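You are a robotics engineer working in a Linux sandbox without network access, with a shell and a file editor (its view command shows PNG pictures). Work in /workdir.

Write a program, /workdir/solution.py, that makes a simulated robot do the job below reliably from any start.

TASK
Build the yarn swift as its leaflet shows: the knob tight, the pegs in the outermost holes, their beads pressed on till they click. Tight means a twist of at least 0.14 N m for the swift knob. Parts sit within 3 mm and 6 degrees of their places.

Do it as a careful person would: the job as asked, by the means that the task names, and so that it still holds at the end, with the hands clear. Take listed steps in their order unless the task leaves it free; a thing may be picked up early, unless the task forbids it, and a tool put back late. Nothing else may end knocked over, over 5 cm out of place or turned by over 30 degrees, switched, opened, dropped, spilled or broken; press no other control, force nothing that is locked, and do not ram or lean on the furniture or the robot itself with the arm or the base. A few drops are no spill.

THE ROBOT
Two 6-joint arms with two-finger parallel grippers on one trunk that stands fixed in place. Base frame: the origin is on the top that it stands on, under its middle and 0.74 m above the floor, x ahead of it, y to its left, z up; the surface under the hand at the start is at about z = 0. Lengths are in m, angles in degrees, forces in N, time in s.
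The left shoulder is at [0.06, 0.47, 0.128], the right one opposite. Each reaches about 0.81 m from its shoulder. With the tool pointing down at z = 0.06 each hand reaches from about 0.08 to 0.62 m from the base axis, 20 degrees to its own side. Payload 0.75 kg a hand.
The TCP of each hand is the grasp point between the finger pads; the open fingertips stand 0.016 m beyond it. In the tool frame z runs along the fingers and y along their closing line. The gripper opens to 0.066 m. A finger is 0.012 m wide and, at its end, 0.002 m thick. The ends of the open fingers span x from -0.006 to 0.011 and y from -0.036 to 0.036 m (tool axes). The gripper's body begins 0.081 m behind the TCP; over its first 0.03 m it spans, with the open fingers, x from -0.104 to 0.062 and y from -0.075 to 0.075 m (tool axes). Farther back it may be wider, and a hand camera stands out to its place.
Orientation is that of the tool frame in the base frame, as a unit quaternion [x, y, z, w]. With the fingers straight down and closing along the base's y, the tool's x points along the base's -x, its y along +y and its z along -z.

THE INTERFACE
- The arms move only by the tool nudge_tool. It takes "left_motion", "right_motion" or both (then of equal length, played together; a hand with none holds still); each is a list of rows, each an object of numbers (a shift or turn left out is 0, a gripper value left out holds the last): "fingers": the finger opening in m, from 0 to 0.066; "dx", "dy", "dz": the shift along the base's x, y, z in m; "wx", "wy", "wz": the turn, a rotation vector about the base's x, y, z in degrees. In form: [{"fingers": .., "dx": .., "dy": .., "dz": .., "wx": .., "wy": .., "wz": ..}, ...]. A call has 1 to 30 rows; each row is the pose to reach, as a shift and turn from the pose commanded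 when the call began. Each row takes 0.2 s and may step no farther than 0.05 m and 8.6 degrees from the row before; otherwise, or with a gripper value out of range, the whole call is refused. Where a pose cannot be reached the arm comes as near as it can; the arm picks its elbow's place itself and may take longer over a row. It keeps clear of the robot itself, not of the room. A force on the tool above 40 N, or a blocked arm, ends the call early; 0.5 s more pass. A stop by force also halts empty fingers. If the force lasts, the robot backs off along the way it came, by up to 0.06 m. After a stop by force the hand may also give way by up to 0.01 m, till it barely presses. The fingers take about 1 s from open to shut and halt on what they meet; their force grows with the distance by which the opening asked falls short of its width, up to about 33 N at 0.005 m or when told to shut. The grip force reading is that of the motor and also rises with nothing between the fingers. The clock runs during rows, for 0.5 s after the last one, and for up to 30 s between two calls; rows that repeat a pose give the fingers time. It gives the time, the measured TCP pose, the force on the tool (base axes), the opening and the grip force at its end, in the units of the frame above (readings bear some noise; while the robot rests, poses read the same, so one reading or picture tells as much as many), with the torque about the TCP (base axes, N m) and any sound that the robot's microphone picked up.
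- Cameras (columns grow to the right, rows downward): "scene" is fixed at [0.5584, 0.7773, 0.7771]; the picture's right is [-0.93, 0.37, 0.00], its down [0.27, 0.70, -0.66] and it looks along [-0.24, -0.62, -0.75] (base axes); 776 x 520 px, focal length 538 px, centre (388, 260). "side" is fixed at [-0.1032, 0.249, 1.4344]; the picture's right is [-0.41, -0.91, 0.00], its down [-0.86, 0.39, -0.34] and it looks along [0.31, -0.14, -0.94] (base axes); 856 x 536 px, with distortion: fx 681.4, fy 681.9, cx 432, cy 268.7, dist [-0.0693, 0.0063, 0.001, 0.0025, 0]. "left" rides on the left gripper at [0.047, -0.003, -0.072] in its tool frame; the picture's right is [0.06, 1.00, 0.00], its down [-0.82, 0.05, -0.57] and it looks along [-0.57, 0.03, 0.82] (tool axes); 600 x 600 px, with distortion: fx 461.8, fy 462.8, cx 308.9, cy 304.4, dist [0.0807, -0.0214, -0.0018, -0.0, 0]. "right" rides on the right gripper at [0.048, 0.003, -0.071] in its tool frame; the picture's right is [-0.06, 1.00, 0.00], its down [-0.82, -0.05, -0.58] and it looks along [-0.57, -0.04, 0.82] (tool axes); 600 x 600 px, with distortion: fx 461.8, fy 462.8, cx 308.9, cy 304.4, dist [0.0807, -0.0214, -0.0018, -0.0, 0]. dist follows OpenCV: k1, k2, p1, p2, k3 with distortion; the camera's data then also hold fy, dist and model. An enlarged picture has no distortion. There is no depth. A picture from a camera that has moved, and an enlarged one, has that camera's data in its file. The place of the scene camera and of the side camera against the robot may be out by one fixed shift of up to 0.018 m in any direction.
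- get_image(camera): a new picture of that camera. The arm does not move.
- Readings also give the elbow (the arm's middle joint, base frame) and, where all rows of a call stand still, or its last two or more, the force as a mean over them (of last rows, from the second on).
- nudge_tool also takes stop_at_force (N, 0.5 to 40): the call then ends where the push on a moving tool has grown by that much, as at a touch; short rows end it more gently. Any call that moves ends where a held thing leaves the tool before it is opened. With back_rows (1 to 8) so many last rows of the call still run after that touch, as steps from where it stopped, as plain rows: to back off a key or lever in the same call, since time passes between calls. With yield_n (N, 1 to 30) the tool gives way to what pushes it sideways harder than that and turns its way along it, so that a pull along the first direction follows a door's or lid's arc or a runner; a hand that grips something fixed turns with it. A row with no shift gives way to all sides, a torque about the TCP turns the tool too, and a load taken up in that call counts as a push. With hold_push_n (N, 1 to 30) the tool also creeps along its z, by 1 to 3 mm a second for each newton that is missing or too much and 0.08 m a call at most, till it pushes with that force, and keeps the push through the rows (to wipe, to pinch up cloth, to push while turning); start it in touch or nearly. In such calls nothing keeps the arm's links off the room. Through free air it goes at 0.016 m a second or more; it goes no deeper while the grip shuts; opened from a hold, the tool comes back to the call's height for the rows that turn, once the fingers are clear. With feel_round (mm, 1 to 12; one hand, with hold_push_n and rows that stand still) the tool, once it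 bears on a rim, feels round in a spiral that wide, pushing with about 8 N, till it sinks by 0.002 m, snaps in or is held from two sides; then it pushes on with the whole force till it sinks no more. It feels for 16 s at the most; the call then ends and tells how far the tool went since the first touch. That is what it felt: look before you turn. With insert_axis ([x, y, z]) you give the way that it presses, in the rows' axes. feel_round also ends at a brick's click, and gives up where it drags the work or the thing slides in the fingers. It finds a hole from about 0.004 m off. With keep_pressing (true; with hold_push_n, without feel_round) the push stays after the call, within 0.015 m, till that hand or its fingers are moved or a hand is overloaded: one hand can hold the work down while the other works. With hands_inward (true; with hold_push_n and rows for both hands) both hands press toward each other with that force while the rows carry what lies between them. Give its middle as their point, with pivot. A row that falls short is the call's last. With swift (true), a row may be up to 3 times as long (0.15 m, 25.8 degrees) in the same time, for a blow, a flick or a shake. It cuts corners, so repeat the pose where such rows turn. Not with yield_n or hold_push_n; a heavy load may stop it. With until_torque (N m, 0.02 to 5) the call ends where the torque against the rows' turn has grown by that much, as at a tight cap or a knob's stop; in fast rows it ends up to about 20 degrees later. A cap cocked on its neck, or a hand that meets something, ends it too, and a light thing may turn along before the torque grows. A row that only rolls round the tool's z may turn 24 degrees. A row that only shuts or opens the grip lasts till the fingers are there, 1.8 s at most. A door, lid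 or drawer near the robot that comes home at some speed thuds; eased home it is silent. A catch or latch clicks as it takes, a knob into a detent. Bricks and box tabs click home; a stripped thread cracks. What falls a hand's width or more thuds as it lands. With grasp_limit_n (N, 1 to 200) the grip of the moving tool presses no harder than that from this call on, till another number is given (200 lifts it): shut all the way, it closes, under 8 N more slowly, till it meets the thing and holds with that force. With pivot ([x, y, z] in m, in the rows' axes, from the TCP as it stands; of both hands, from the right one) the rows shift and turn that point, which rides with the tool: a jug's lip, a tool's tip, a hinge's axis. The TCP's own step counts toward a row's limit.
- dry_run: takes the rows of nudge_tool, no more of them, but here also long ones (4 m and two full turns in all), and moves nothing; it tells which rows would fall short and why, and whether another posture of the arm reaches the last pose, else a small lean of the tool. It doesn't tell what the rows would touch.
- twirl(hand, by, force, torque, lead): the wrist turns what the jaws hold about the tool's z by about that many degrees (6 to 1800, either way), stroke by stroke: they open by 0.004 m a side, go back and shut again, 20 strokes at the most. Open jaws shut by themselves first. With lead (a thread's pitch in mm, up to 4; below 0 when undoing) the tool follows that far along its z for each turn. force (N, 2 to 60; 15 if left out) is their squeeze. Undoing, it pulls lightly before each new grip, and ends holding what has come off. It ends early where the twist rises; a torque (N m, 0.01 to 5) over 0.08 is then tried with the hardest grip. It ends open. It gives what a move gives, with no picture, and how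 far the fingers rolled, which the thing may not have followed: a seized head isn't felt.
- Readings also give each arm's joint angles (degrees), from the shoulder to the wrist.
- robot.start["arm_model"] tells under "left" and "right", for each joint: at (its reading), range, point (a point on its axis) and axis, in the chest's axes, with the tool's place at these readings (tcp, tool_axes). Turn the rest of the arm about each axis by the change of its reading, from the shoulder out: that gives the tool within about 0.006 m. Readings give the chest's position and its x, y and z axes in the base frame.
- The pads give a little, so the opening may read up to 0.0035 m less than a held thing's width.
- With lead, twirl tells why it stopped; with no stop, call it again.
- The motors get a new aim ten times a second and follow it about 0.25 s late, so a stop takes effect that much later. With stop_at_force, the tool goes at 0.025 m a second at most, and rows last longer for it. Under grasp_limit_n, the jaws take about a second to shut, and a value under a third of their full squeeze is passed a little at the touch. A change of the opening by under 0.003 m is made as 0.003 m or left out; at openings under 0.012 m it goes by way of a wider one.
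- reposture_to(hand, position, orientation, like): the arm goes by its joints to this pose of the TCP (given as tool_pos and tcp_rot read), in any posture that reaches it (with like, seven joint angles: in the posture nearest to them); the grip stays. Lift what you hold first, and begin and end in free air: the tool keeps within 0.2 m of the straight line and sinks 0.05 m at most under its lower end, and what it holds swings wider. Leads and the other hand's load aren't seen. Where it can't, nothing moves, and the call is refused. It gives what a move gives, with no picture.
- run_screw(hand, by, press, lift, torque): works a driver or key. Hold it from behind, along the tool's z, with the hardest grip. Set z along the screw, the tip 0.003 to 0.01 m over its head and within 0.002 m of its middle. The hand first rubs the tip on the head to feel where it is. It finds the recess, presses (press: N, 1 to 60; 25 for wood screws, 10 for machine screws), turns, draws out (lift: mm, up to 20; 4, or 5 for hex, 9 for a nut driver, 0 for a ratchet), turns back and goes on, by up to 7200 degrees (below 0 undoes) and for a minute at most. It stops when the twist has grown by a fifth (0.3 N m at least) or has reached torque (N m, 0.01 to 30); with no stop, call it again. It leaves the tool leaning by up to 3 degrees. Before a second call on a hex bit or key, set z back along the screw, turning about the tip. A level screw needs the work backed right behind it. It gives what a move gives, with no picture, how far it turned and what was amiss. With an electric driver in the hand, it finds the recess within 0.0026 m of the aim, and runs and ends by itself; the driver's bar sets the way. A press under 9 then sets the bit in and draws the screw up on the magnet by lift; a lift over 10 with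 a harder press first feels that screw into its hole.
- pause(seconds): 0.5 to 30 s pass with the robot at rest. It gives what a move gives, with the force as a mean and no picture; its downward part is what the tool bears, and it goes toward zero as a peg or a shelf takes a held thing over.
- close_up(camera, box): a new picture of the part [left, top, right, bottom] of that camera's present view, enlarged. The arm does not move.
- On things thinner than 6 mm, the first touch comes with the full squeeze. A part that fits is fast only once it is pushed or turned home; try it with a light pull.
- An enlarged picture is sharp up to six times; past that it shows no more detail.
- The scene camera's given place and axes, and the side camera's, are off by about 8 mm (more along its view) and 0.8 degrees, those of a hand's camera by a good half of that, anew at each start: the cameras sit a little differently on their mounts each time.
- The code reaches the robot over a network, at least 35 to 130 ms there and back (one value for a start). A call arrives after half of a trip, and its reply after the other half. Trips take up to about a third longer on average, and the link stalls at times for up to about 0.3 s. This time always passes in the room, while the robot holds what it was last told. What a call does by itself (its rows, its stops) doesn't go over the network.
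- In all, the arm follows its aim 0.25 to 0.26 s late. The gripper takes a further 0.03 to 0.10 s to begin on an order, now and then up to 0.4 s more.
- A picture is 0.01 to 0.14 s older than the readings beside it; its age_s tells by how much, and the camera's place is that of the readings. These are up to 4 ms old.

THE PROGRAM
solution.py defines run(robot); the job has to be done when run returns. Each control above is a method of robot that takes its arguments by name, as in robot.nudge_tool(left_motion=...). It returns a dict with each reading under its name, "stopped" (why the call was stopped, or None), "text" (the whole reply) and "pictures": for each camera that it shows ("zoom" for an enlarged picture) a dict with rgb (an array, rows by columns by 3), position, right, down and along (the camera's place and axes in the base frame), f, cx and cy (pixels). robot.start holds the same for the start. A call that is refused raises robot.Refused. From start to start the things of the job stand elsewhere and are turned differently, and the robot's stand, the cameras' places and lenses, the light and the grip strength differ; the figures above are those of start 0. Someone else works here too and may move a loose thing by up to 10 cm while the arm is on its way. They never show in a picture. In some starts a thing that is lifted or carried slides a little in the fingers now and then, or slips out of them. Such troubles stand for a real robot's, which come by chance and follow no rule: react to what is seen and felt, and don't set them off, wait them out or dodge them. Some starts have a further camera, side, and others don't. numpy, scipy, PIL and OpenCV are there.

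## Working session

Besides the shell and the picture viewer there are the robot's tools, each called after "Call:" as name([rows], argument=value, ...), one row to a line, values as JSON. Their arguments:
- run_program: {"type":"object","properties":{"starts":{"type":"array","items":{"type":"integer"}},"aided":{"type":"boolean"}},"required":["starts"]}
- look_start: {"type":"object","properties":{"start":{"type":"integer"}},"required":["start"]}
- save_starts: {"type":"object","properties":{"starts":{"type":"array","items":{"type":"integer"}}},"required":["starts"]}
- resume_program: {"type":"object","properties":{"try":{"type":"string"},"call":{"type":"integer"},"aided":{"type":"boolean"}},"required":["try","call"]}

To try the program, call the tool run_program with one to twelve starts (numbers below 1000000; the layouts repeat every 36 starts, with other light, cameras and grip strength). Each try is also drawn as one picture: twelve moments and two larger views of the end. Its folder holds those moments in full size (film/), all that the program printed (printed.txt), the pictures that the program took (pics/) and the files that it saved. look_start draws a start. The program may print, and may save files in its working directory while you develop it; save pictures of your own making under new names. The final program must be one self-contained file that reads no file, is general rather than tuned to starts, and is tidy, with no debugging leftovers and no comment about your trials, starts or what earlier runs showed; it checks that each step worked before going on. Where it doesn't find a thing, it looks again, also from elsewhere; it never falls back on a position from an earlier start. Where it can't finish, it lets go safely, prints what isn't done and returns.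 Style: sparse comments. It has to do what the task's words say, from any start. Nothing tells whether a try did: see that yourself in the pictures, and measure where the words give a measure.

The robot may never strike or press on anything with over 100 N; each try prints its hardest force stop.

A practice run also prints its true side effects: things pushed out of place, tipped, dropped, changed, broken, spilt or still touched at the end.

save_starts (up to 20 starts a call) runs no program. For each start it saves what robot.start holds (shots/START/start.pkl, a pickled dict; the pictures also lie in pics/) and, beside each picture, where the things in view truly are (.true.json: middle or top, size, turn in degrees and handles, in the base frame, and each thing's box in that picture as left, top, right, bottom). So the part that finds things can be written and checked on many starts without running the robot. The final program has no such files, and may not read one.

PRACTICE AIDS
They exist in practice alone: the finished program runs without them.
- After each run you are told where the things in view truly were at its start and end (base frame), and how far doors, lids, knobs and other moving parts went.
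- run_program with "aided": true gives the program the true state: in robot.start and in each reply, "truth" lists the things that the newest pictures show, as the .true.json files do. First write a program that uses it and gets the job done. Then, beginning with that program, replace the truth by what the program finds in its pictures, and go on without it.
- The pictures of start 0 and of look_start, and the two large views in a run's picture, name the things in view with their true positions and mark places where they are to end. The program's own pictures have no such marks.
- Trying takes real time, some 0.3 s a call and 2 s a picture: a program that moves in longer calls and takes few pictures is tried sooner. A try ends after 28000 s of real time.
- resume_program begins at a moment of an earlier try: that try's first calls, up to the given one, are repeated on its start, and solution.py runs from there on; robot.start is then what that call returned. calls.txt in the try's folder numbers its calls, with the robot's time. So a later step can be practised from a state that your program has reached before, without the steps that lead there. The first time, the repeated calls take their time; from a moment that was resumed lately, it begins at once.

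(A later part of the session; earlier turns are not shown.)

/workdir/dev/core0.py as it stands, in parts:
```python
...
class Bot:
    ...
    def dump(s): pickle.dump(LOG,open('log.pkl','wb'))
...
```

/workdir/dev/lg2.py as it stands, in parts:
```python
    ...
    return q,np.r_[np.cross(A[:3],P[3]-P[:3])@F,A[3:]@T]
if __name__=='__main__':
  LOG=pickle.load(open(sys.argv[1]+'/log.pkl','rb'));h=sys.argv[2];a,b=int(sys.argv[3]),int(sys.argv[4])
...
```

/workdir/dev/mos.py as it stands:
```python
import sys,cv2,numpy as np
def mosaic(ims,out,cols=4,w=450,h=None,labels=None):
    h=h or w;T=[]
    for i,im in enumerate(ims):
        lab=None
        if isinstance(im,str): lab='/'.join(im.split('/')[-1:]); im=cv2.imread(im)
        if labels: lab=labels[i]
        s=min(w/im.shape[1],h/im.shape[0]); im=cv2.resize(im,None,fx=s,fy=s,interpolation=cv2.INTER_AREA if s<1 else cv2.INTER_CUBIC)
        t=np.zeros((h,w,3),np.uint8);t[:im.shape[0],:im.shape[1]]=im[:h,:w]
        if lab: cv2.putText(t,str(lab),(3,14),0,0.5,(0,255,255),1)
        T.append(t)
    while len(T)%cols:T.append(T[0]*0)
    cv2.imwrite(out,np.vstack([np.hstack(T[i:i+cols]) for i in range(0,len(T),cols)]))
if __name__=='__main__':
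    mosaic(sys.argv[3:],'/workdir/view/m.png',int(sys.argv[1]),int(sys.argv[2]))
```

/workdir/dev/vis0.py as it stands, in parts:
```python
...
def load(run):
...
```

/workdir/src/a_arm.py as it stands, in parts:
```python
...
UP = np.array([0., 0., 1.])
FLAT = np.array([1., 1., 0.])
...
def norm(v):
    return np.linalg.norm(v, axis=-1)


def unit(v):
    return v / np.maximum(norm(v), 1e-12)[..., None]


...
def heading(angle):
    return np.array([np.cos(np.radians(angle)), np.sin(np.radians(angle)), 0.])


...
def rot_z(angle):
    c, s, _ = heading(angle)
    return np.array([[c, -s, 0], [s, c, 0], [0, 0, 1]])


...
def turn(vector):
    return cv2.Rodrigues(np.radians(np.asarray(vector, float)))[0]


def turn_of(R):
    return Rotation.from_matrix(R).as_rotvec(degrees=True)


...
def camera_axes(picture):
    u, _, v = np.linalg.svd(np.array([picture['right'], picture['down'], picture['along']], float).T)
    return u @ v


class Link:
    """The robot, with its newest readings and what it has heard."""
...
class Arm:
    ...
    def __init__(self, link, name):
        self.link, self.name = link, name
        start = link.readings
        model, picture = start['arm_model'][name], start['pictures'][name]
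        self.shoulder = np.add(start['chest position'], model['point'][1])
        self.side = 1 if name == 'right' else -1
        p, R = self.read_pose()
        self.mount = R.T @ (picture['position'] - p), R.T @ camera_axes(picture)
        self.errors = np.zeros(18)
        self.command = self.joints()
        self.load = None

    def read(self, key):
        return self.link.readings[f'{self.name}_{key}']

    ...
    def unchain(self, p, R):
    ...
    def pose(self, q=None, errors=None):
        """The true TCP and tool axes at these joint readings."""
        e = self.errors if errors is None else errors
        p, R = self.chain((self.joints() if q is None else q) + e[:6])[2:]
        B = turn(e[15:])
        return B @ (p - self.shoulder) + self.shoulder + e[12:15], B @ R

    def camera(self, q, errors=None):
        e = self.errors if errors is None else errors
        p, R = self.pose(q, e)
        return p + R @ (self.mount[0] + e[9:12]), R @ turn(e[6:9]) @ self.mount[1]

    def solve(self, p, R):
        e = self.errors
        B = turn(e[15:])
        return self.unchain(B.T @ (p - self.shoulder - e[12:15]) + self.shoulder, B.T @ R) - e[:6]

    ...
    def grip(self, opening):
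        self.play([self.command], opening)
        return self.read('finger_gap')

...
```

```bash
cd /workdir
cat > src/b_shapes.py <<'E'

class Shape:
    """A solid with its origin in the middle of its underside; sizes are given in millimetres."""
    colour, height, radius, grip_height = '', 0, 0, 0

    def paint(self, P):
        return np.full(len(P), list(COLOURS).index(self.colour))

    def entry(self, origin, directions):
        """How far along each ray the solid is first met; infinite for a miss."""
        middle, reach = UP * self.height / 2, np.hypot(self.radius, self.height / 2)
        nearest = directions @ (middle - origin)
        t = nearest[:, None] + np.linspace(-reach, reach, int(np.clip(reach / .0008, 30, 130)))
        hit = self.inside(origin + directions[:, None] * t[..., None]) & (t > 0)
        return np.where(hit, t, np.inf).min(1)


class Turned(Shape):
    def __init__(self, colour, profile, grip_height=0, width=0):
        self.colour, self.grip_height, self.width = colour, grip_height / 1000, width / 1000
        self.profile = np.array(profile, float) / 1000
        self.radius, self.height = self.profile.max(0)
        self.outer = self.profile[:self.profile[:, 1].argmax() + 1]

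    def inside(self, P, skin=.0004):
        z = P[..., 2]
        r = np.interp(z, self.outer[:, 1] + np.arange(len(self.outer)) * 1e-9, self.outer[:, 0])
        return (z > self.outer[0, 1] + skin) & (z < self.height - skin) & (np.hypot(P[..., 0], P[..., 1]) < r - skin)

    def edges(self, eye, step):
        """Points and tangents of the outline and the sharp edges that face the eye."""
        profile, runs = self.profile, np.diff(self.profile, axis=0)
        normals = unit(runs[:, ::-1] * [1, -1])
        away, toward = norm(eye[:2]), np.arctan2(eye[1], eye[0])
        points, tangents = [], []
        for i, (r, z) in enumerate(profile[1:-1], 1):
            a = np.linspace(0, 2 * np.pi, int(np.clip(2 * np.pi * r / step, 14, 200)), endpoint=False)
            below, above = (normals[j, 0] * (away * np.cos(a) - r) + normals[j, 1] * (eye[2] - z) > 0 for j in (i - 1, i))
            convex, sharp = normals[i - 1] @ runs[i] < 0, normals[i - 1] @ normals[i] < .8
            a = a[(below != above) & convex | below & above & sharp] + toward
            points.append(np.c_[r * np.cos(a), r * np.sin(a), np.full(len(a), z)])
            tangents.append(np.c_[-np.sin(a), np.cos(a), 0 * a])
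        for (r, z), run, normal in zip(profile, runs, normals):
            k = (normal[0] * r - normal[1] * (eye[2] - z)) / (normal[0] * away + 1e-12)
            n = int(norm(run) / step + .5)
            if run[1] > 0 and abs(k) < 1 and n:
                for a in toward + np.arccos(k), toward - np.arccos(k):
                    lift = np.array([[np.cos(a), np.sin(a), 0], UP])
                    points.append(([r, z] + run * (np.arange(n)[:, None] + .5) / n) @ lift)
                    tangents.append(np.tile(unit(run @ lift), (n, 1)))
        return np.vstack(points), np.vstack(tangents)

    def balls(self):
        z = np.linspace(self.outer[0, 1] + .004, self.height - .004, int(self.height / .009) + 1)
        r = np.interp(z, self.outer[:, 1], self.outer[:, 0])
        return np.array([[*(max(b - .006, 0) * heading(a)[:2]), h, min(b, .006)] for h, b in zip(z, r)
                         for a in np.linspace(0, 360, int(b / .0025) if b > .008 else 1, endpoint=False)])


class Bead(Shape):
    colour, height, radius, grip_height, width = 'yellow', .024, .013, .018, .026
    middle = UP * .011

    def inside(self, P, skin=.0004):
        return (norm(P - self.middle) < self.radius - skin) & (P[..., 2] > skin)

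    def edges(self, eye, step):
        sight, k = unit(eye - self.middle), self.radius / norm(eye - self.middle)
        u = unit(np.cross(sight, [.3, .9, .1]))
        v = np.cross(sight, u)
        a = np.linspace(0, 2 * np.pi, int(np.clip(2 * np.pi * self.radius / step, 14, 200)), endpoint=False)[:, None]
        P = self.middle + self.radius * (k * sight + np.sqrt(1 - k * k) * (np.cos(a) * u + np.sin(a) * v))
        return P[P[:, 2] > 0], (np.cos(a) * v - np.sin(a) * u)[P[:, 2] > 0]

    def balls(self):
        return np.array([[*self.middle, self.radius]])


class Bar(Shape):
    """An arm of the cross, along its x axis."""
    colour, height, radius, width = 'wood', .016, .165, .028
    NOTCH, BAND, HOLES = .0145, (.04, .07), (.09, .12, .15)

    def __init__(self, band, notch_up, grip_height):
        self.band, self.notch_up, self.grip_height = band, notch_up, grip_height / 1000
        L, W, H, N = self.radius, self.width / 2, self.height, self.NOTCH
        floor, roof = (0, H / 2) if notch_up else (H / 2, H)
        lines = []
        for x in 1, -1:
            for y in 1, -1:
                side = (0, y, 0)
                lines += [((x * N, y * W, H), (x * L, y * W, H), UP, side), ((x * N, y * W, 0), (x * L, y * W, 0), -UP, side),
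                          ((0, y * W, roof), (x * N, y * W, roof), UP, side), ((0, y * W, floor), (x * N, y * W, floor), -UP, side),
                          ((x * L, y * W, 0), (x * L, y * W, H), (x, 0, 0), side)]
                lines += [((x * b, y * W, 0), (x * b, y * W, H), side, side) for b in self.BAND]
            lines += [((x * L, -W, H), (x * L, W, H), UP, (x, 0, 0)), ((x * L, -W, 0), (x * L, W, 0), -UP, (x, 0, 0))]
            lines += [((x * b, -W, H), (x * b, W, H), UP, UP) for b in self.BAND]
        self.lines = np.array(lines, float)
        self.holes = [(0, roof, .0044)] + [(x * h, H, .0053) for x in (1, -1) for h in self.HOLES]

    def paint(self, P):
        banded = (abs(P[:, 0]) > self.BAND[0]) & (abs(P[:, 0]) < self.BAND[1])
        return np.where(banded, list(COLOURS).index(self.band), list(COLOURS).index('wood'))

    def inside(self, P, skin=.0004):
        x, y, z = abs(P[..., 0]), abs(P[..., 1]), P[..., 2] - self.height / 2
        notch = (x < self.NOTCH + skin) & ((z if self.notch_up else -z) > -skin)
        return (x < self.radius - skin) & (y < self.width / 2 - skin) & (abs(z) < self.height / 2 - skin) & ~notch

    def edges(self, eye, step):
        points, tangents = [], []
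        for a, b, one, other in self.lines:
            facing = (eye - a) @ one > 0, (eye - a) @ other > 0
            n = int(norm(b - a) / step + .5)
            if n and (facing[0] != facing[1] or facing[0] and one @ other > 0):
                points.append(a + (b - a) * (np.arange(n)[:, None] + .5) / n)
                tangents.append(np.tile(unit(b - a), (n, 1)))
        a = np.arange(14) * np.pi / 7
        for x, z, r in self.holes:
            points.append(np.c_[x + r * np.cos(a), r * np.sin(a), np.full(14, z)])
            tangents.append(np.c_[-np.sin(a), np.cos(a), 0 * a])
        return np.vstack(points), np.vstack(tangents)

    def balls(self):
        return np.array([[x, y, .008, .009] for x in np.linspace(-.157, .157, 27) for y in (-.006, .006)])


# Brightness, red against blue and green against both, as logarithms over the table's colour; then their spreads.
COLOURS = {
    'table': (0, 0, 0, .25, .08, .03),
    'green': (-.5, .07, .2, .3, .1, .05),
    'wood': (0, .95, .02, .25, .15, .04),
    'yellow': (-.1, 1.65, .45, .25, .25, .12),
    'brass': (-.5, 1.9, .6, .25, .25, .12),
    'purple': (-.5, .2, -.6, .3, .12, .15),
    'white': (.4, .35, 0, .2, .08, .04),
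    'teal': (-.4, -.9, .6, .3, .25, .15),
    'orange': (-.1, 1.4, -.03, .25, .15, .06),
    'brown': (-.55, 1.05, -.03, .25, .12, .04),
    'black': (-1.1, .2, 0, .4, .12, .05),
}

SHAPES = {
    'foot': Turned('green', [(0, 0), (65, 0), (65, 9), (62, 11), (26, 17), (22.5, 22), (3.9, 22), (3.9, 116.5), (2.8, 118),
                             (0, 118)], 60, 8),
    'column': Turned('wood', [(0, 0), (20, 0), (20, 8), (14, 16), (14, 34), (20, 42), (20, 50), (4.4, 50), (4.4, 49)], 48, 40),
    'ring': Turned('white', [(0, 0), (20, 0), (20, 9), (4.4, 9), (4.4, 8)], 17.5, 40),
    'teal arm': Bar('teal', True, 18),
    'orange arm': Bar('orange', False, 22),
    'collar': Turned('brass', [(0, 0), (12, 0), (12, 9), (4.4, 9), (4.4, 8)], 17.5, 24),
    'knob': Turned('purple', [(0, 0), (15.5, 0), (16.3, 3), (16.3, 17), (14, 20), (0, 20)], 20, 33),
    'peg': Turned('wood', [(0, 11), (8, 11), (8, 19), (7, 23), (7, 81), (4, 81), (4, 88), (3, 89), (0, 89)], 52, 14),
    'bead': Bead(),
}


class Part:
    def __init__(self, kind, p, R=None):
        self.kind, self.shape = kind, SHAPES[kind]
        self.p, self.R = np.array(p, float), np.eye(3) if R is None else R

    def world(self, P):
        return P @ self.R.T + self.p

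    def local(self, X):
        return (X - self.p) @ self.R

    def shift(self, pivot, motion):
        R = turn(motion[3:])
        self.p, self.R = pivot + R @ (self.p - pivot) + motion[:3], R @ self.R

    def balls(self):
        balls = self.shape.balls()
        return np.c_[self.world(balls[:, :3]), balls[:, 3]]

E
cat > src/c_view.py <<'E'

def finger_corners(gap, side):
    """Corners of a hull around one finger, in tool axes."""
    rings = ((.0165, -.0035, .008, 0, .002), (-.035, -.024, .025, .004, .026), (-.05, -.028, .028, .005, .027))
    return np.array([(x, side * (gap / 2 + y), z) for z, x0, x1, y0, y1 in rings for x in (x0, x1) for y in (y0, y1)])


class View:
    """A hand camera's picture, placed by the arm's present calibration."""

    def __init__(self, arm, picture, table=None):
        self.arm, self.gap = arm, arm.read('finger_gap')
        R = camera_axes(picture) @ arm.mount[1].T
        self.q = arm.unchain(picture['position'] - R @ arm.mount[0], R)
        self.f = np.array([picture['f'], picture.get('fy', picture['f'])], float)
        self.centre = np.array([picture['cx'], picture['cy']]) - .5
        self.distortion = np.array(picture.get('dist', np.zeros(5)), float)
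        self.rgb = np.asarray(picture['rgb'])[..., :3]
        self.size = np.array(self.rgb.shape[1::-1])
        self.place()
        self.table = self.table_colour() if table is None else table
        self.cache = {}

    def place(self):
        self.p, self.R = self.arm.camera(self.q)
        p, R = self.arm.pose(self.q)
        mask = np.zeros(self.rgb.shape[:2], np.uint8)
        for side in 1, -1:
            corners = finger_corners(self.gap, side)
            corners = np.linspace(corners[:4], corners[4:8], 5).reshape(-1, 3).tolist() + corners[8:].tolist()
            hull = cv2.convexHull(np.clip(self.project(corners @ R.T + p), -5000, 5000).astype(np.int32))
            cv2.fillConvexPoly(mask, hull, 1)
        margin = self.f[0] * (.016 if self.arm.errors.any() else .08)
        self.free = cv2.distanceTransform(1 - mask, cv2.DIST_L2, 3) > margin
        self.free[:3] = self.free[-3:] = self.free[:, :3] = self.free[:, -3:] = False

    def table_colour(self):
        X = np.mgrid[0:.5:.01, -.5:.5:.01, 0:1].reshape(3, -1).T
        u = self.project(X)
        rgb = self.at(self.rgb, u)[self.at(self.free, u)].astype(float) + 1
        if len(rgb) < 20:
            rgb = self.rgb[self.free][::50].astype(float) + 1
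        blueness = rgb[:, 2] / rgb[:, 0]
        usual = np.median(blueness[blueness >= np.median(blueness) * .9])
        return np.median(rgb[abs(np.log(blueness / usual)) <= .08], axis=0)

    def project(self, X):
        C = (X - self.p) @ self.R
        depth = np.maximum(C[..., 2], 1e-3)
        x, y = C[..., 0] / depth, C[..., 1] / depth
        k1, k2, p1, p2, k3 = self.distortion
        r = np.minimum(x * x + y * y, 1.2)
        g = 1 + r * (k1 + r * (k2 + r * k3))
        near = r < 1.2
        return np.stack([x * g + near * (2 * p1 * x * y + p2 * (r + 2 * x * x)),
                         y * g + near * (2 * p2 * x * y + p1 * (r + 2 * y * y))], -1) * self.f + self.centre

    def at(self, image, u):
        i = np.clip(np.rint(u), 0, self.size - 1).astype(int)
        return image[i[..., 1], i[..., 0]]

    def sees(self, X):
        return self.at(self.free, self.project(X))

    def tones(self):
        logs = np.log((cv2.GaussianBlur(self.rgb.astype(np.float32), (0, 0), 1) + 8) / np.float32(self.table + 8))
        return logs @ np.float32([[1 / 3, 1, -.5], [1 / 3, 0, 1], [1 / 3, -1, -.5]])

    @property
    def classes(self):
        """For each pixel, how likely each of COLOURS is, from 0 to 255."""
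        if 'classes' not in self.cache:
            tones = self.tones()
            fits = np.dstack([(1 + (((tones - c[:3]) / c[3:]) ** 2).sum(2) / 5) ** -4 / c[3:].prod()
                              for c in np.float32(list(COLOURS.values()))])
            self.cache['classes'] = (255 * fits / (fits.sum(2, keepdims=True) + .3)).astype(np.uint8)
        return self.cache['classes']

    def share(self, colour, u):
        return self.at(self.classes[..., list(COLOURS).index(colour)], u) / 255

    @property
    def contrast(self):
        if 'contrast' not in self.cache:
            rgb = cv2.GaussianBlur(self.rgb.astype(np.float32), (0, 0), .8) / np.float32(self.table)
            self.cache['contrast'] = rgb @ np.float32([[1 / 3, 1.5, -1.5], [1 / 3, 0, 3], [1 / 3, -1.5, -1.5]])
        return self.cache['contrast']

    def nearest_edges(self, u, normals, reach):
        """Offsets along the normals to the most likely edge, and its strength."""
        t = np.arange(-reach - 1.5, reach + 1.6, .5)
        profile = 0
        for aside in -1.5, 0, 1.5:
            w = np.float32(u[:, None] + t[:, None] * normals[:, None] + aside * normals[:, None, ::-1] * [1, -1])
            profile = profile + cv2.remap(self.contrast, w[..., 0], w[..., 1], cv2.INTER_LINEAR, borderMode=cv2.BORDER_REPLICATE) / 3
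        slope = norm(profile[:, 2:] - profile[:, :-2])
        a, b, c, t = slope[:, :-2], slope[:, 1:-1], slope[:, 2:], t[2:-2]
        merit = np.where((b >= a) & (b >= c), np.sqrt(b) * np.exp(-.75 * (t / reach) ** 2), 0)
        best = np.arange(len(u)), merit.argmax(1)
        a, b, c = a[best], b[best], c[best]
        return t[best[1]] + np.clip(.25 * (a - c) / np.minimum(a - 2 * b + c, -1e-6), -.5, .5), b * (merit[best] > 0)

    def hidden(self, X, parts):
        out = np.zeros(len(X), bool)
        rays = unit(X - self.p)
        for part in parts:
            eye, directions = part.local(self.p), rays @ part.R
            middle = UP * part.shape.height / 2 - eye
            close = ~out & (norm(np.cross(directions, middle)) < np.hypot(part.shape.radius, part.shape.height / 2))
            if close.any():
                out[close] = part.shape.entry(eye, directions[close]) < norm(X - self.p)[close] - .0005
        return out

    def outline(self, part, others=(), pixels=6):
        """World points of the part's visible edges, with their tangents."""
        eye = part.local(self.p)
        P, T = part.shape.edges(eye, norm(eye) / self.f[0] * pixels)
        X, T = part.world(P), T @ part.R.T
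        keep = self.sees(X)
        keep[keep] = ~self.hidden(X[keep], {part, *others})
        return X[keep], T[keep]

    def measure(self, part, others, reach):
        """Edge points, how their offsets change as they move, the offsets in pixels and their weights."""
        X, T = self.outline(part, others)
        if not len(X):
            return X, X, np.zeros(0), np.zeros(0)
        u = self.project(X)
        normals = unit(self.project(X + 1e-4 * T) - u)[:, ::-1] * [1, -1]
        offsets, strength = self.nearest_edges(u, normals, reach)
        slopes = np.stack([((self.project(X + d) - u) * normals).sum(1) for d in np.eye(3) * 1e-5], 1) / 1e-5
        return X, slopes, offsets, np.clip((strength - .008) / .04, 0, 1)

    def match(self, part, shifts, others=()):
        """How well the colours inside and outside the outline agree, for each shift of the part."""
        eye = part.local(self.p)
        P, T = part.shape.edges(eye, max(part.shape.radius / 14, .003))
        aside = unit(np.cross(T, P - eye)) * max(.0022, 2.2 * norm(eye) / self.f[0])
        P = np.vstack([P + aside, P - aside])
        rays = unit(P - eye)
        depth = part.shape.entry(eye, rays)
        on = np.isfinite(depth)
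        P[on] = eye + rays[on] * depth[on, None]
        rim = np.tile(on[:len(T)] != on[len(T):], 2)
        rim &= (part.kind != 'foot') | (P[:, 2] < .015)
        P, on = P[rim], on[rim]
        X = part.world(P)
        u = self.project(X + shifts[:, None])
        seen = self.at(self.free, u) & ~self.hidden(X, set(others) - {part})
        i = np.clip(np.rint(u), 0, self.size - 1).astype(int)
        agree = self.classes[i[..., 1], i[..., 0], part.shape.paint(P)] / 255 * seen
        inner, outer = (agree[:, m].sum(1) / np.maximum(seen[:, m].sum(1), .45 * m.sum() + 1) for m in (on, ~on))
        return inner - outer


def robust(offsets, weights, scale):
    return weights / (1 + (offsets / scale) ** 2) ** 1.5


def fit(views, parts, spread, others=(), pivot=None, axes=np.eye(3), reaches=(7, 4, 2.5, 2)):
    """Moves the parts as one body onto their edges; returns the share of their outline that is met.

    spread is how far they may be from where they are now: shifts, then turns about the pivot, in the given axes.
    """
    pivot = parts[0].p.copy() if pivot is None else pivot
    basis = np.kron(np.eye(2), axes) * spread
    total, met = np.zeros(6), 0
    for reach in reaches:
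        X, slopes, offsets, weights = map(np.concatenate, zip(*[
            view.measure(part, [*parts, *others], reach) for view in views for part in parts]))
        if len(X) < 10:
            return 0
        J = np.c_[slopes, np.radians(np.cross(X - pivot, slopes))] @ basis
        step = np.zeros(6)
        for scale in reach, reach / 2, reach / 3, reach / 4, reach / 4:
            w = robust(offsets - J @ step, weights, scale) / max(.8, reach / 3) ** 2
            step = np.linalg.solve(J.T @ (J * w[:, None]) + np.eye(6), J.T @ (w * offsets) - total)
        for part in parts:
            part.shift(pivot, basis @ step)
        pivot, total = pivot + (basis @ step)[:3], total + step
        met = np.mean((abs(offsets - J @ step) < 1) * (weights > .2))
    return met


def grid(reach, step, axes=np.eye(3)[:2]):
    t = np.arange(-int(reach / step), int(reach / step) + 1) * step
    return np.stack(np.meshgrid(*[t] * len(axes)), -1).reshape(-1, len(axes)) @ axes


def spot_foot(view):
    """The foot as this one view places it, whatever the calibration, or None."""
    green = view.classes[..., list(COLOURS).index('green')] > 100
    green = cv2.morphologyEx(np.uint8(green & view.free), cv2.MORPH_OPEN, np.ones((5, 5)))
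    _, _, stats, centres = cv2.connectedComponentsWithStats(green)
    best, best_match = None, .45
    for area, centre in zip(stats[1:, 4], centres[1:]):
        ray = unit(view.R @ np.r_[(centre - view.centre) / view.f, 1])
        distance = (.012 - view.p[2]) / min(ray[2], -.1)
        if not .3 < area / (np.pi * (.065 * view.f[0] / distance) ** 2 * max(-ray[2], .1)) < 2.5:
            continue
        foot = Part('foot', view.p + ray * distance - .012 * UP)
        shifts = (grid(.04, .004)[:, None] + grid(.16 * distance, .02 * distance, ray[None])).reshape(-1, 3)
        scores = view.match(foot, shifts)
        if scores.max() > best_match:
            foot.p += shifts[scores.argmax()]
            best, best_match = foot, scores.max()
    if best and fit([view], [best], [.02, .02, .02, 5, 5, 0], reaches=(9, 7, 5, 3, 2)) > .45:
        return best
    return None


def calibrate_roughly(arms, sightings):
    """Finds the arms' errors from views of the foot; returns the foot."""
    seen = [(view, (foot.p - view.p) @ view.R, foot.R[:, 2] @ view.R) for view, foot in sightings]

    def misfit(x):
        errors = dict(zip(arms, x[2:].reshape(len(arms), -1) * Arm.ERRORS))
        out = [x[2:]]
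        for view, offset, normal in seen:
            p, R = view.arm.camera(view.q, errors[view.arm])
            miss, ray = p + R @ offset - [*x[:2], 0], R @ unit(offset)
            out += [(miss - .8 * ray * (ray @ miss)) / (.003 * norm(offset)), (R @ normal)[:2] / .015]
        return np.concatenate(out)

    x = np.r_[np.median([foot.p[:2] for _, foot in sightings], axis=0), np.zeros(18 * len(arms))]
    for loss, scale in ('soft_l1', 3), ('cauchy', 3):
        x = least_squares(misfit, x, loss=loss, f_scale=scale, x_scale='jac', max_nfev=40).x
    for arm, errors in zip(arms, x[2:].reshape(len(arms), -1)):
        arm.errors = errors * Arm.ERRORS
    return Part('foot', [*x[:2], 0])


def calibrate(arms, views, parts, reaches):
    """Adjusts the arms' errors and the parts' places on the table to all edges in all views."""
    first = 18 * len(arms)
    size = first + 3 * len(parts)
    for reach in reaches:
        blocks = []
        for view in views:
            view.place()
            moved = [view.arm.camera(view.q, view.arm.errors + d) for d in np.diag(Arm.ERRORS) / 100]
            twists = 100 * np.array([np.r_[p - view.p, np.radians(turn_of(R @ view.R.T))] for p, R in moved])
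            for k, part in enumerate(parts):
                X, slopes, offsets, weights = view.measure(part, parts, reach)
                J = np.zeros((len(X), size))
                a = 18 * arms.index(view.arm)
                J[:, a:a + 18] = -np.c_[slopes, np.cross(X - view.p, slopes)] @ twists.T
                J[:, first + 3 * k:][:, :2] = slopes[:, :2] * .01
                if isinstance(part.shape, Bar):
                    J[:, first + 3 * k + 2] = np.radians(np.cross(X - part.p, slopes)[:, 2])
                blocks.append((J, offsets, weights * min(1, (60 / (len(X) + 1)) ** .5)))
        J, offsets, weights = map(np.concatenate, zip(*blocks))
        total = np.r_[np.concatenate([arm.errors / Arm.ERRORS for arm in arms]), np.zeros(size - first)]
        step = np.zeros(size)
        for scale in reach, reach / 2, reach / 3, reach / 4:
            w = robust(offsets - J @ step, weights, scale)
            step = np.linalg.solve(J.T @ (J * w[:, None]) + np.eye(size), J.T @ (w * offsets) - total)
        for arm, d in zip(arms, step[:first].reshape(-1, 18)):
            arm.errors = arm.errors + d * Arm.ERRORS
        for part, d in zip(parts, step[first:].reshape(-1, 3)):
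            part.shift(part.p, np.r_[d[:2] * .01, 0, 0, 0, d[2]])
    for view in views:
        view.place()
    return np.median(abs(offsets - J @ step))

E
cat > dev/off.py <<'E'
import sys,glob,pickle,time,os
sys.path.insert(0,'/workdir/dev')
for f in sorted(glob.glob('/workdir/src/*.py')): exec(compile(open(f).read(),f,'exec'))
from mos import mosaic
np.set_printoptions(precision=4,suppress=True,linewidth=200)
KIND={'swift foot':'foot','turned column':'column','bearing ring':'ring','brass collar':'collar','teal swift arm':'teal arm','orange swift arm':'orange arm','swift peg':'peg','swift knob':'knob','peg bead':'bead'}
def true_parts(T): return [Part(KIND[t['name']],[*t['centre'][:2],t['foot_top_z'][0]],rot_z(t['yaw'])) for t in T if t['name'] in KIND]
def readlog(run):
    LOG=pickle.load(open(run+'/log.pkl','rb'));fs=sorted((f for f in glob.glob(run+'/pics/*.png') if not f.split('/')[-1].startswith('000_')),key=lambda f:int(f.split('/')[-1].split('_')[0]))
    L=[l for l in LOG[1:] if l[2]['pictures']];fs=fs[len(fs)-len(L):]
    for l,f in zip(L,fs): l[2]['file']=f
    return LOG
def picture(d):
    pic=dict(list(d['pictures'].values())[0]);pic['rgb']=cv2.imread(d['file'])[:,:,::-1].copy();return pic
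def views(run):
    LOG=readlog(run)
    class Rb: start=LOG[0][2]
    link=Link(Rb);arms={n:Arm(link,n) for n in('left','right')};V=[];T={}
    for name,kw,d,tag in LOG[1:]:
        if 'left_tool_pos' in d: link.readings=d
        if d['pictures']:
            v=View(arms[kw['camera']],picture(d));v.tag=tag;v.n=d['n'];v.truth=d.get('truth');V.append(v)
            for t in d.get('truth',[]): T.setdefault((t['name'],tuple(t['centre'])),t)
    return list(arms.values()),V,list(T.values())
def draw(v,parts,mask=True):
    im=v.rgb[:,:,::-1].copy()
    if mask: cv2.drawContours(im,cv2.findContours(np.uint8(v.free),cv2.RETR_LIST,cv2.CHAIN_APPROX_NONE)[0],-1,(255,0,255),1)
    for o in parts:
        for q in v.project(v.outline(o,parts,5)[0]): cv2.circle(im,(int(q[0]*16),int(q[1]*16)),10,(0,0,255),-1,cv2.LINE_AA,4)
    return im
E
cat > dev/v1.py <<'E'
from off import *
for run in sys.argv[1:]:
    t0=time.time();arms,V,T=views(run);P=true_parts(T);F=[p for p in P if p.kind=='foot'][0]
    S=[(v,spot_foot(v)) for v in V];s=''.join('F' if f else '.' for v,f in S);S=[x for x in S if x[1]]
    t1=time.time();foot=calibrate_roughly(arms,S);e0=[a.errors.copy() for a in arms];t2=time.time()
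    m=calibrate(arms,V,[foot],(5,3,2));e1=[a.errors.copy() for a in arms];t3=time.time()
    print(run,s,'foot err',((foot.p-F.p)*1000).round(1),'med',m.round(2),'t',np.round(np.diff([t0,t1,t2,t3]),1))
    for a in arms: print('  ',(a.errors*np.r_[[1]*9,[1000]*6,1,1,1]).round(2))
    pickle.dump(e1,open(run+'/cal1.pkl','wb'))
mosaic([draw(v,[foot]) for v in V[3:6]+V[13:16]],'/workdir/view/m.png',3,600)
E
cd dev; python3 v1.py ../runs/024_start1 ../runs/025_start11
```

```text
../runs/024_start1 .FFF.F.FFF.FFF.FFFFF foot err [2.7 2.4 0. ] med 0.37 t [7.7 1.1 0.5]
   [-1.33  0.35 -0.24  4.95 -0.9  -5.15 -0.26 -0.09 -0.1  -4.11  5.8   0.71 -2.51 -0.31  1.14  0.48 -0.3  -0.15]
   [-1.16  0.2   0.3   2.35  1.16  1.32 -0.34  0.25 -0.   -1.61  1.54  4.12  2.34  0.31  0.92  0.04 -0.43 -0.13]
../runs/025_start11 .FFF.FFFFFFF.F.FFFFF foot err [ 1.5 -3.1  0. ] med 0.4 t [8.  1.2 0.4]
   [ 0.17 -0.18 -0.29 -1.72 -0.89  2.36  0.26  0.    0.   -3.48  2.65  2.94  0.19  0.3  -0.8   0.25  0.14  0.02]
   [ 0.05  0.08 -0.1  -1.76  1.02  3.42 -0.22  0.52  0.03 -3.    0.37  3.3  -0.26 -0.32  1.67 -0.49 -0.06  0.01]
```

View /workdir/view/m.png

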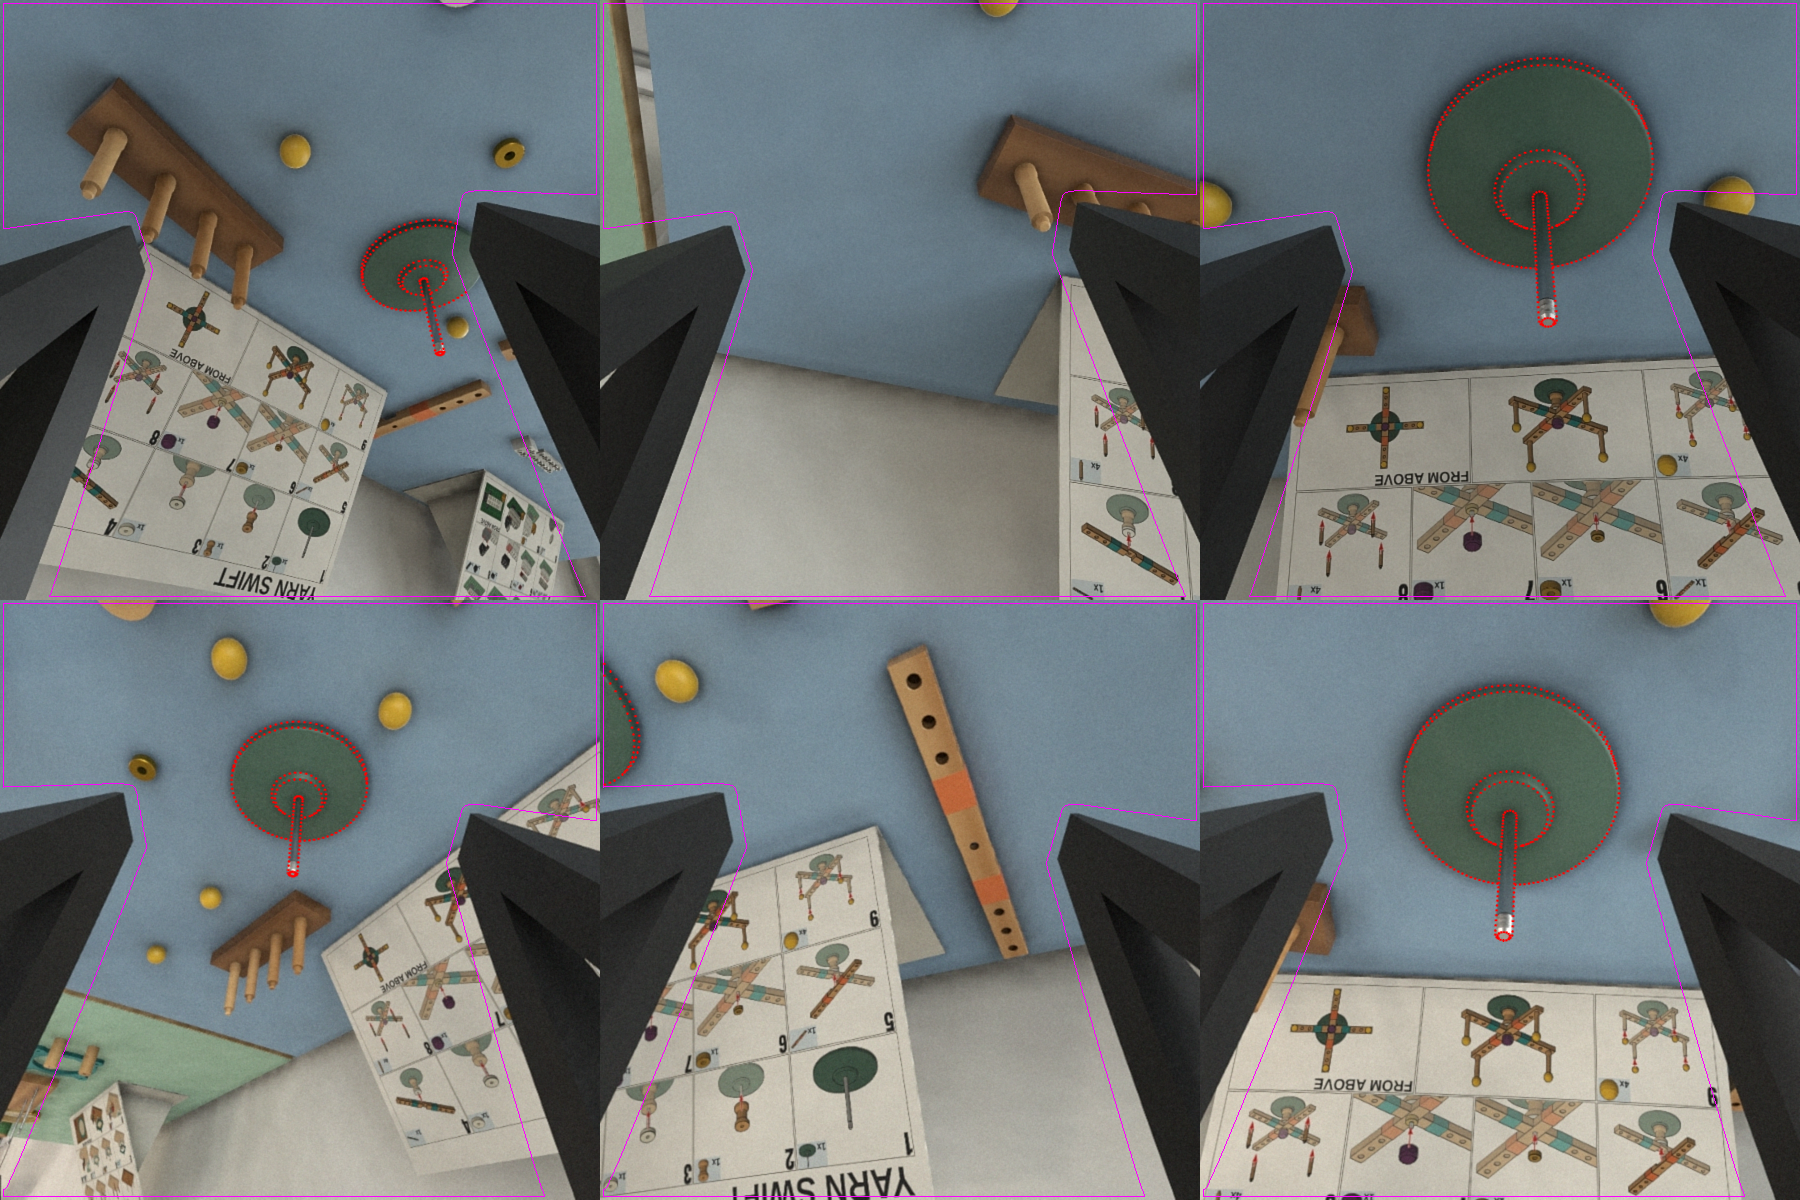

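```bash
cd /workdir/dev; cat > v2.py <<'E'
from off import *
from multiprocessing import Pool
def one(run):
    arms,V,T=views(run);P=true_parts(T);F=[p for p in P if p.kind=='foot'][0]
    S=[(v,spot_foot(v)) for v in V];s=''.join('F' if f else '.' for v,f in S);S=[x for x in S if x[1]]
    foot=calibrate_roughly(arms,S);m=calibrate(arms,V,[foot],(5,3,2));e1=[a.errors.copy() for a in arms]
    P0=[p.p.copy() for p in P]
    for p in P: p.p[:2]+=(foot.p-P0[P.index(F)])[:2]
    m2=calibrate(arms,V,P,(10,7,5,3,2,2))
    d=np.array([p.p-q for p,q in zip(P,P0)])[:,:2];X=np.array(P0)[:,:2];A=np.zeros((2*len(P),3));A[::2,0]=A[1::2,1]=1;A[::2,2]=-X[:,1];A[1::2,2]=X[:,0]
    c=np.linalg.lstsq(A,d.ravel(),rcond=None)[0];r=(d.ravel()-A@c)*1000
    print(run[-12:],s,m.round(2),m2.round(2),'gauge',(c*[1000,1000,57.3]).round(1),'res',r.std().round(2),abs(r).max().round(1))
    pickle.dump(([a.errors for a in arms],[(p.kind,p.p,p.R) for p in P],e1),open(run+'/cal2.pkl','wb'))
    D={k:[] for k in COLOURS}
    for v in V:
        v.table=v.table_colour();tones=v.tones()
        for p in P:
            eye=p.local(v.p);Q=np.random.uniform(-1,1,(3000,3))*[p.shape.radius,min(p.shape.radius,.02 if 'arm' in p.kind else 1),p.shape.height];Q=Q[p.shape.inside(Q,.0025)][:40]
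            if p.kind=='peg':Q=Q[Q[:,2]>.02]
            if not len(Q):continue
            rays=unit(Q-eye);t=p.shape.entry(eye,rays);Q=(eye+rays*t[:,None])[np.isfinite(t)];X=p.world(Q)
            ok=v.sees(X)&~v.hidden(X,[o for o in P if o is not p])&(np.hypot(Q[:,0],Q[:,1])>(.006 if p.kind in('ring','collar','column','foot') else -1))&(norm(X-v.p)<.55)
            for c,t in zip(p.shape.paint(Q)[ok],v.at(tones,v.project(X))[ok]): D[list(COLOURS)[c]].append(t)
        pg=[p.p*FLAT for p in P if p.kind=='peg'];c=np.mean(pg,0);ax=unit(pg[0]-pg[-1]);X=c+np.random.uniform(-.09,.09,(40,1))*ax+np.random.uniform(-.024,.024,(40,1))*np.cross(ax,UP)+.02*UP
        ok=v.sees(X)&~v.hidden(X,P)&(norm(X-v.p)<.55);D['brown']+=list(v.at(tones,v.project(X))[ok])
        X=np.random.uniform([.05,-.45,0],[.44,.35,0],(200,3));ok=v.sees(X)&~v.hidden(X,P)&(norm(X-c)>.13)&(norm(X)>.15)&(norm(X-v.p)<.55);D['table']+=list(v.at(tones,v.project(X))[ok])
        D['black']+=list(tones[400:500:20,10:30:10].reshape(-1,3))
    return {k:np.array(x) for k,x in D.items()},[v.table for v in V]
if __name__=='__main__':
    runs=sorted(glob.glob('../runs/02[45]_*'))
    out=Pool(2).map(one,runs);pickle.dump(out,open('colours.pkl','wb'))
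    for k in COLOURS:
        A=np.vstack([o[0][k] for o in out]);m=np.median(A,0);s=(np.percentile(A,90,0)-np.percentile(A,10,0))/2.56;M=np.array([np.median(o[0][k],0) for o in out])
        print(k,m.round(2),s.round(2),'per start min',M.min(0).round(2),'max',M.max(0).round(2))
    print(np.array(out[0][1]).astype(int).tolist())
E
export OMP_NUM_THREADS=1; time python3 v2.py
```

```text
s/024_start1 .FFF.F.FFF.FFF.FFFFF 0.37 0.41 gauge [-0.2  3.3 -0.2] res 0.36 0.8
s/024_start3 .FFF.FFFFF.F.F.FFFFF 0.39 0.41 gauge [-3.3 -0.6 -0.2] res 0.33 1.0
s/025_start2 .FF..FFFFF.FFFFFFFFF 0.38 0.36 gauge [-1.6  0.7  0.1] res 0.34 0.7
/025_start22 .FFF.FFFFF.FFF.FFFFF 0.35 0.37 gauge [-4.5 -1.1  0. ] res 0.27 0.5
/025_start23 .FFF.FFFFF.FFF.FFFFF 0.36 0.35 gauge [-2.6  1.7  0. ] res 0.25 0.6
/025_start27 .FFFFFFFFFFFF..FFFFF 0.55 0.45 gauge [ 1.8  1.7 -0.3] res 0.8 1.6
table [-0.01 -0.    0.  ] [0.09 0.02 0.01] per start min [-0.02 -0.01 -0.  ] max [0. 0. 0.]
green [-0.5   0.14  0.15] [0.11 0.03 0.02] per start min [-0.53  0.13  0.14] max [-0.48  0.16  0.16]
wood [-0.17  0.85  0.03] [0.24 0.1  0.01] per start min [-0.24  0.79  0.03] max [-0.1   0.91  0.04]
yellow [-0.18  1.34  0.32] [0.18 0.1  0.04] per start min [-0.21  1.31  0.31] max [-0.12  1.39  0.33]
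brass [-0.48  1.43  0.34] [0.14 0.13 0.05] per start min [-0.58  0.12  0.01] max [-0.38  1.48  0.36]
purple [-0.5   0.3  -0.42] [0.13 0.04 0.04] per start min [-0.53  0.28 -0.44] max [-0.46  0.33 -0.39]
white [ 0.3   0.34 -0.  ] [0.06 0.02 0.  ] per start min [ 0.24  0.28 -0.01] max [0.35 0.36 0.  ]
teal [-0.37 -0.49  0.35] [0.18 0.19 0.09] per start min [-0.44 -0.55  0.29] max [-0.26 -0.35  0.4 ]
orange [-0.21  1.24 -0.08] [0.19 0.11 0.02] per start min [-0.29  1.11 -0.09] max [-0.17  1.3  -0.05]
brown [-0.6   0.89 -0.01] [0.11 0.04 0.01] per start min [-0.64  0.85 -0.02] max [-0.55  0.91 -0.01]
black [-1.22  0.24 -0.01] [0.31 0.05 0.02] per start min [-1.37  0.21 -0.02] max [-0.98  0.28 -0.01]
[[119, 152, 189], [120, 153, 190], [120, 153, 190], [112, 144, 178], [109, 139, 172], [109, 141, 176], [110, 141, 175], [94, 120, 151], [118, 150, 187], [111, 142, 177], [116, 149, 184], [115, 147, 180], [127, 162, 198], [116, 148, 182], [124, 159, 196], [112, 145, 178], [116, 148, 181], [122, 152, 185], [118, 149, 182], [117, 149, 182]]
real	1m22.066s
user	2m30.397s
sys	0m8.444s
```

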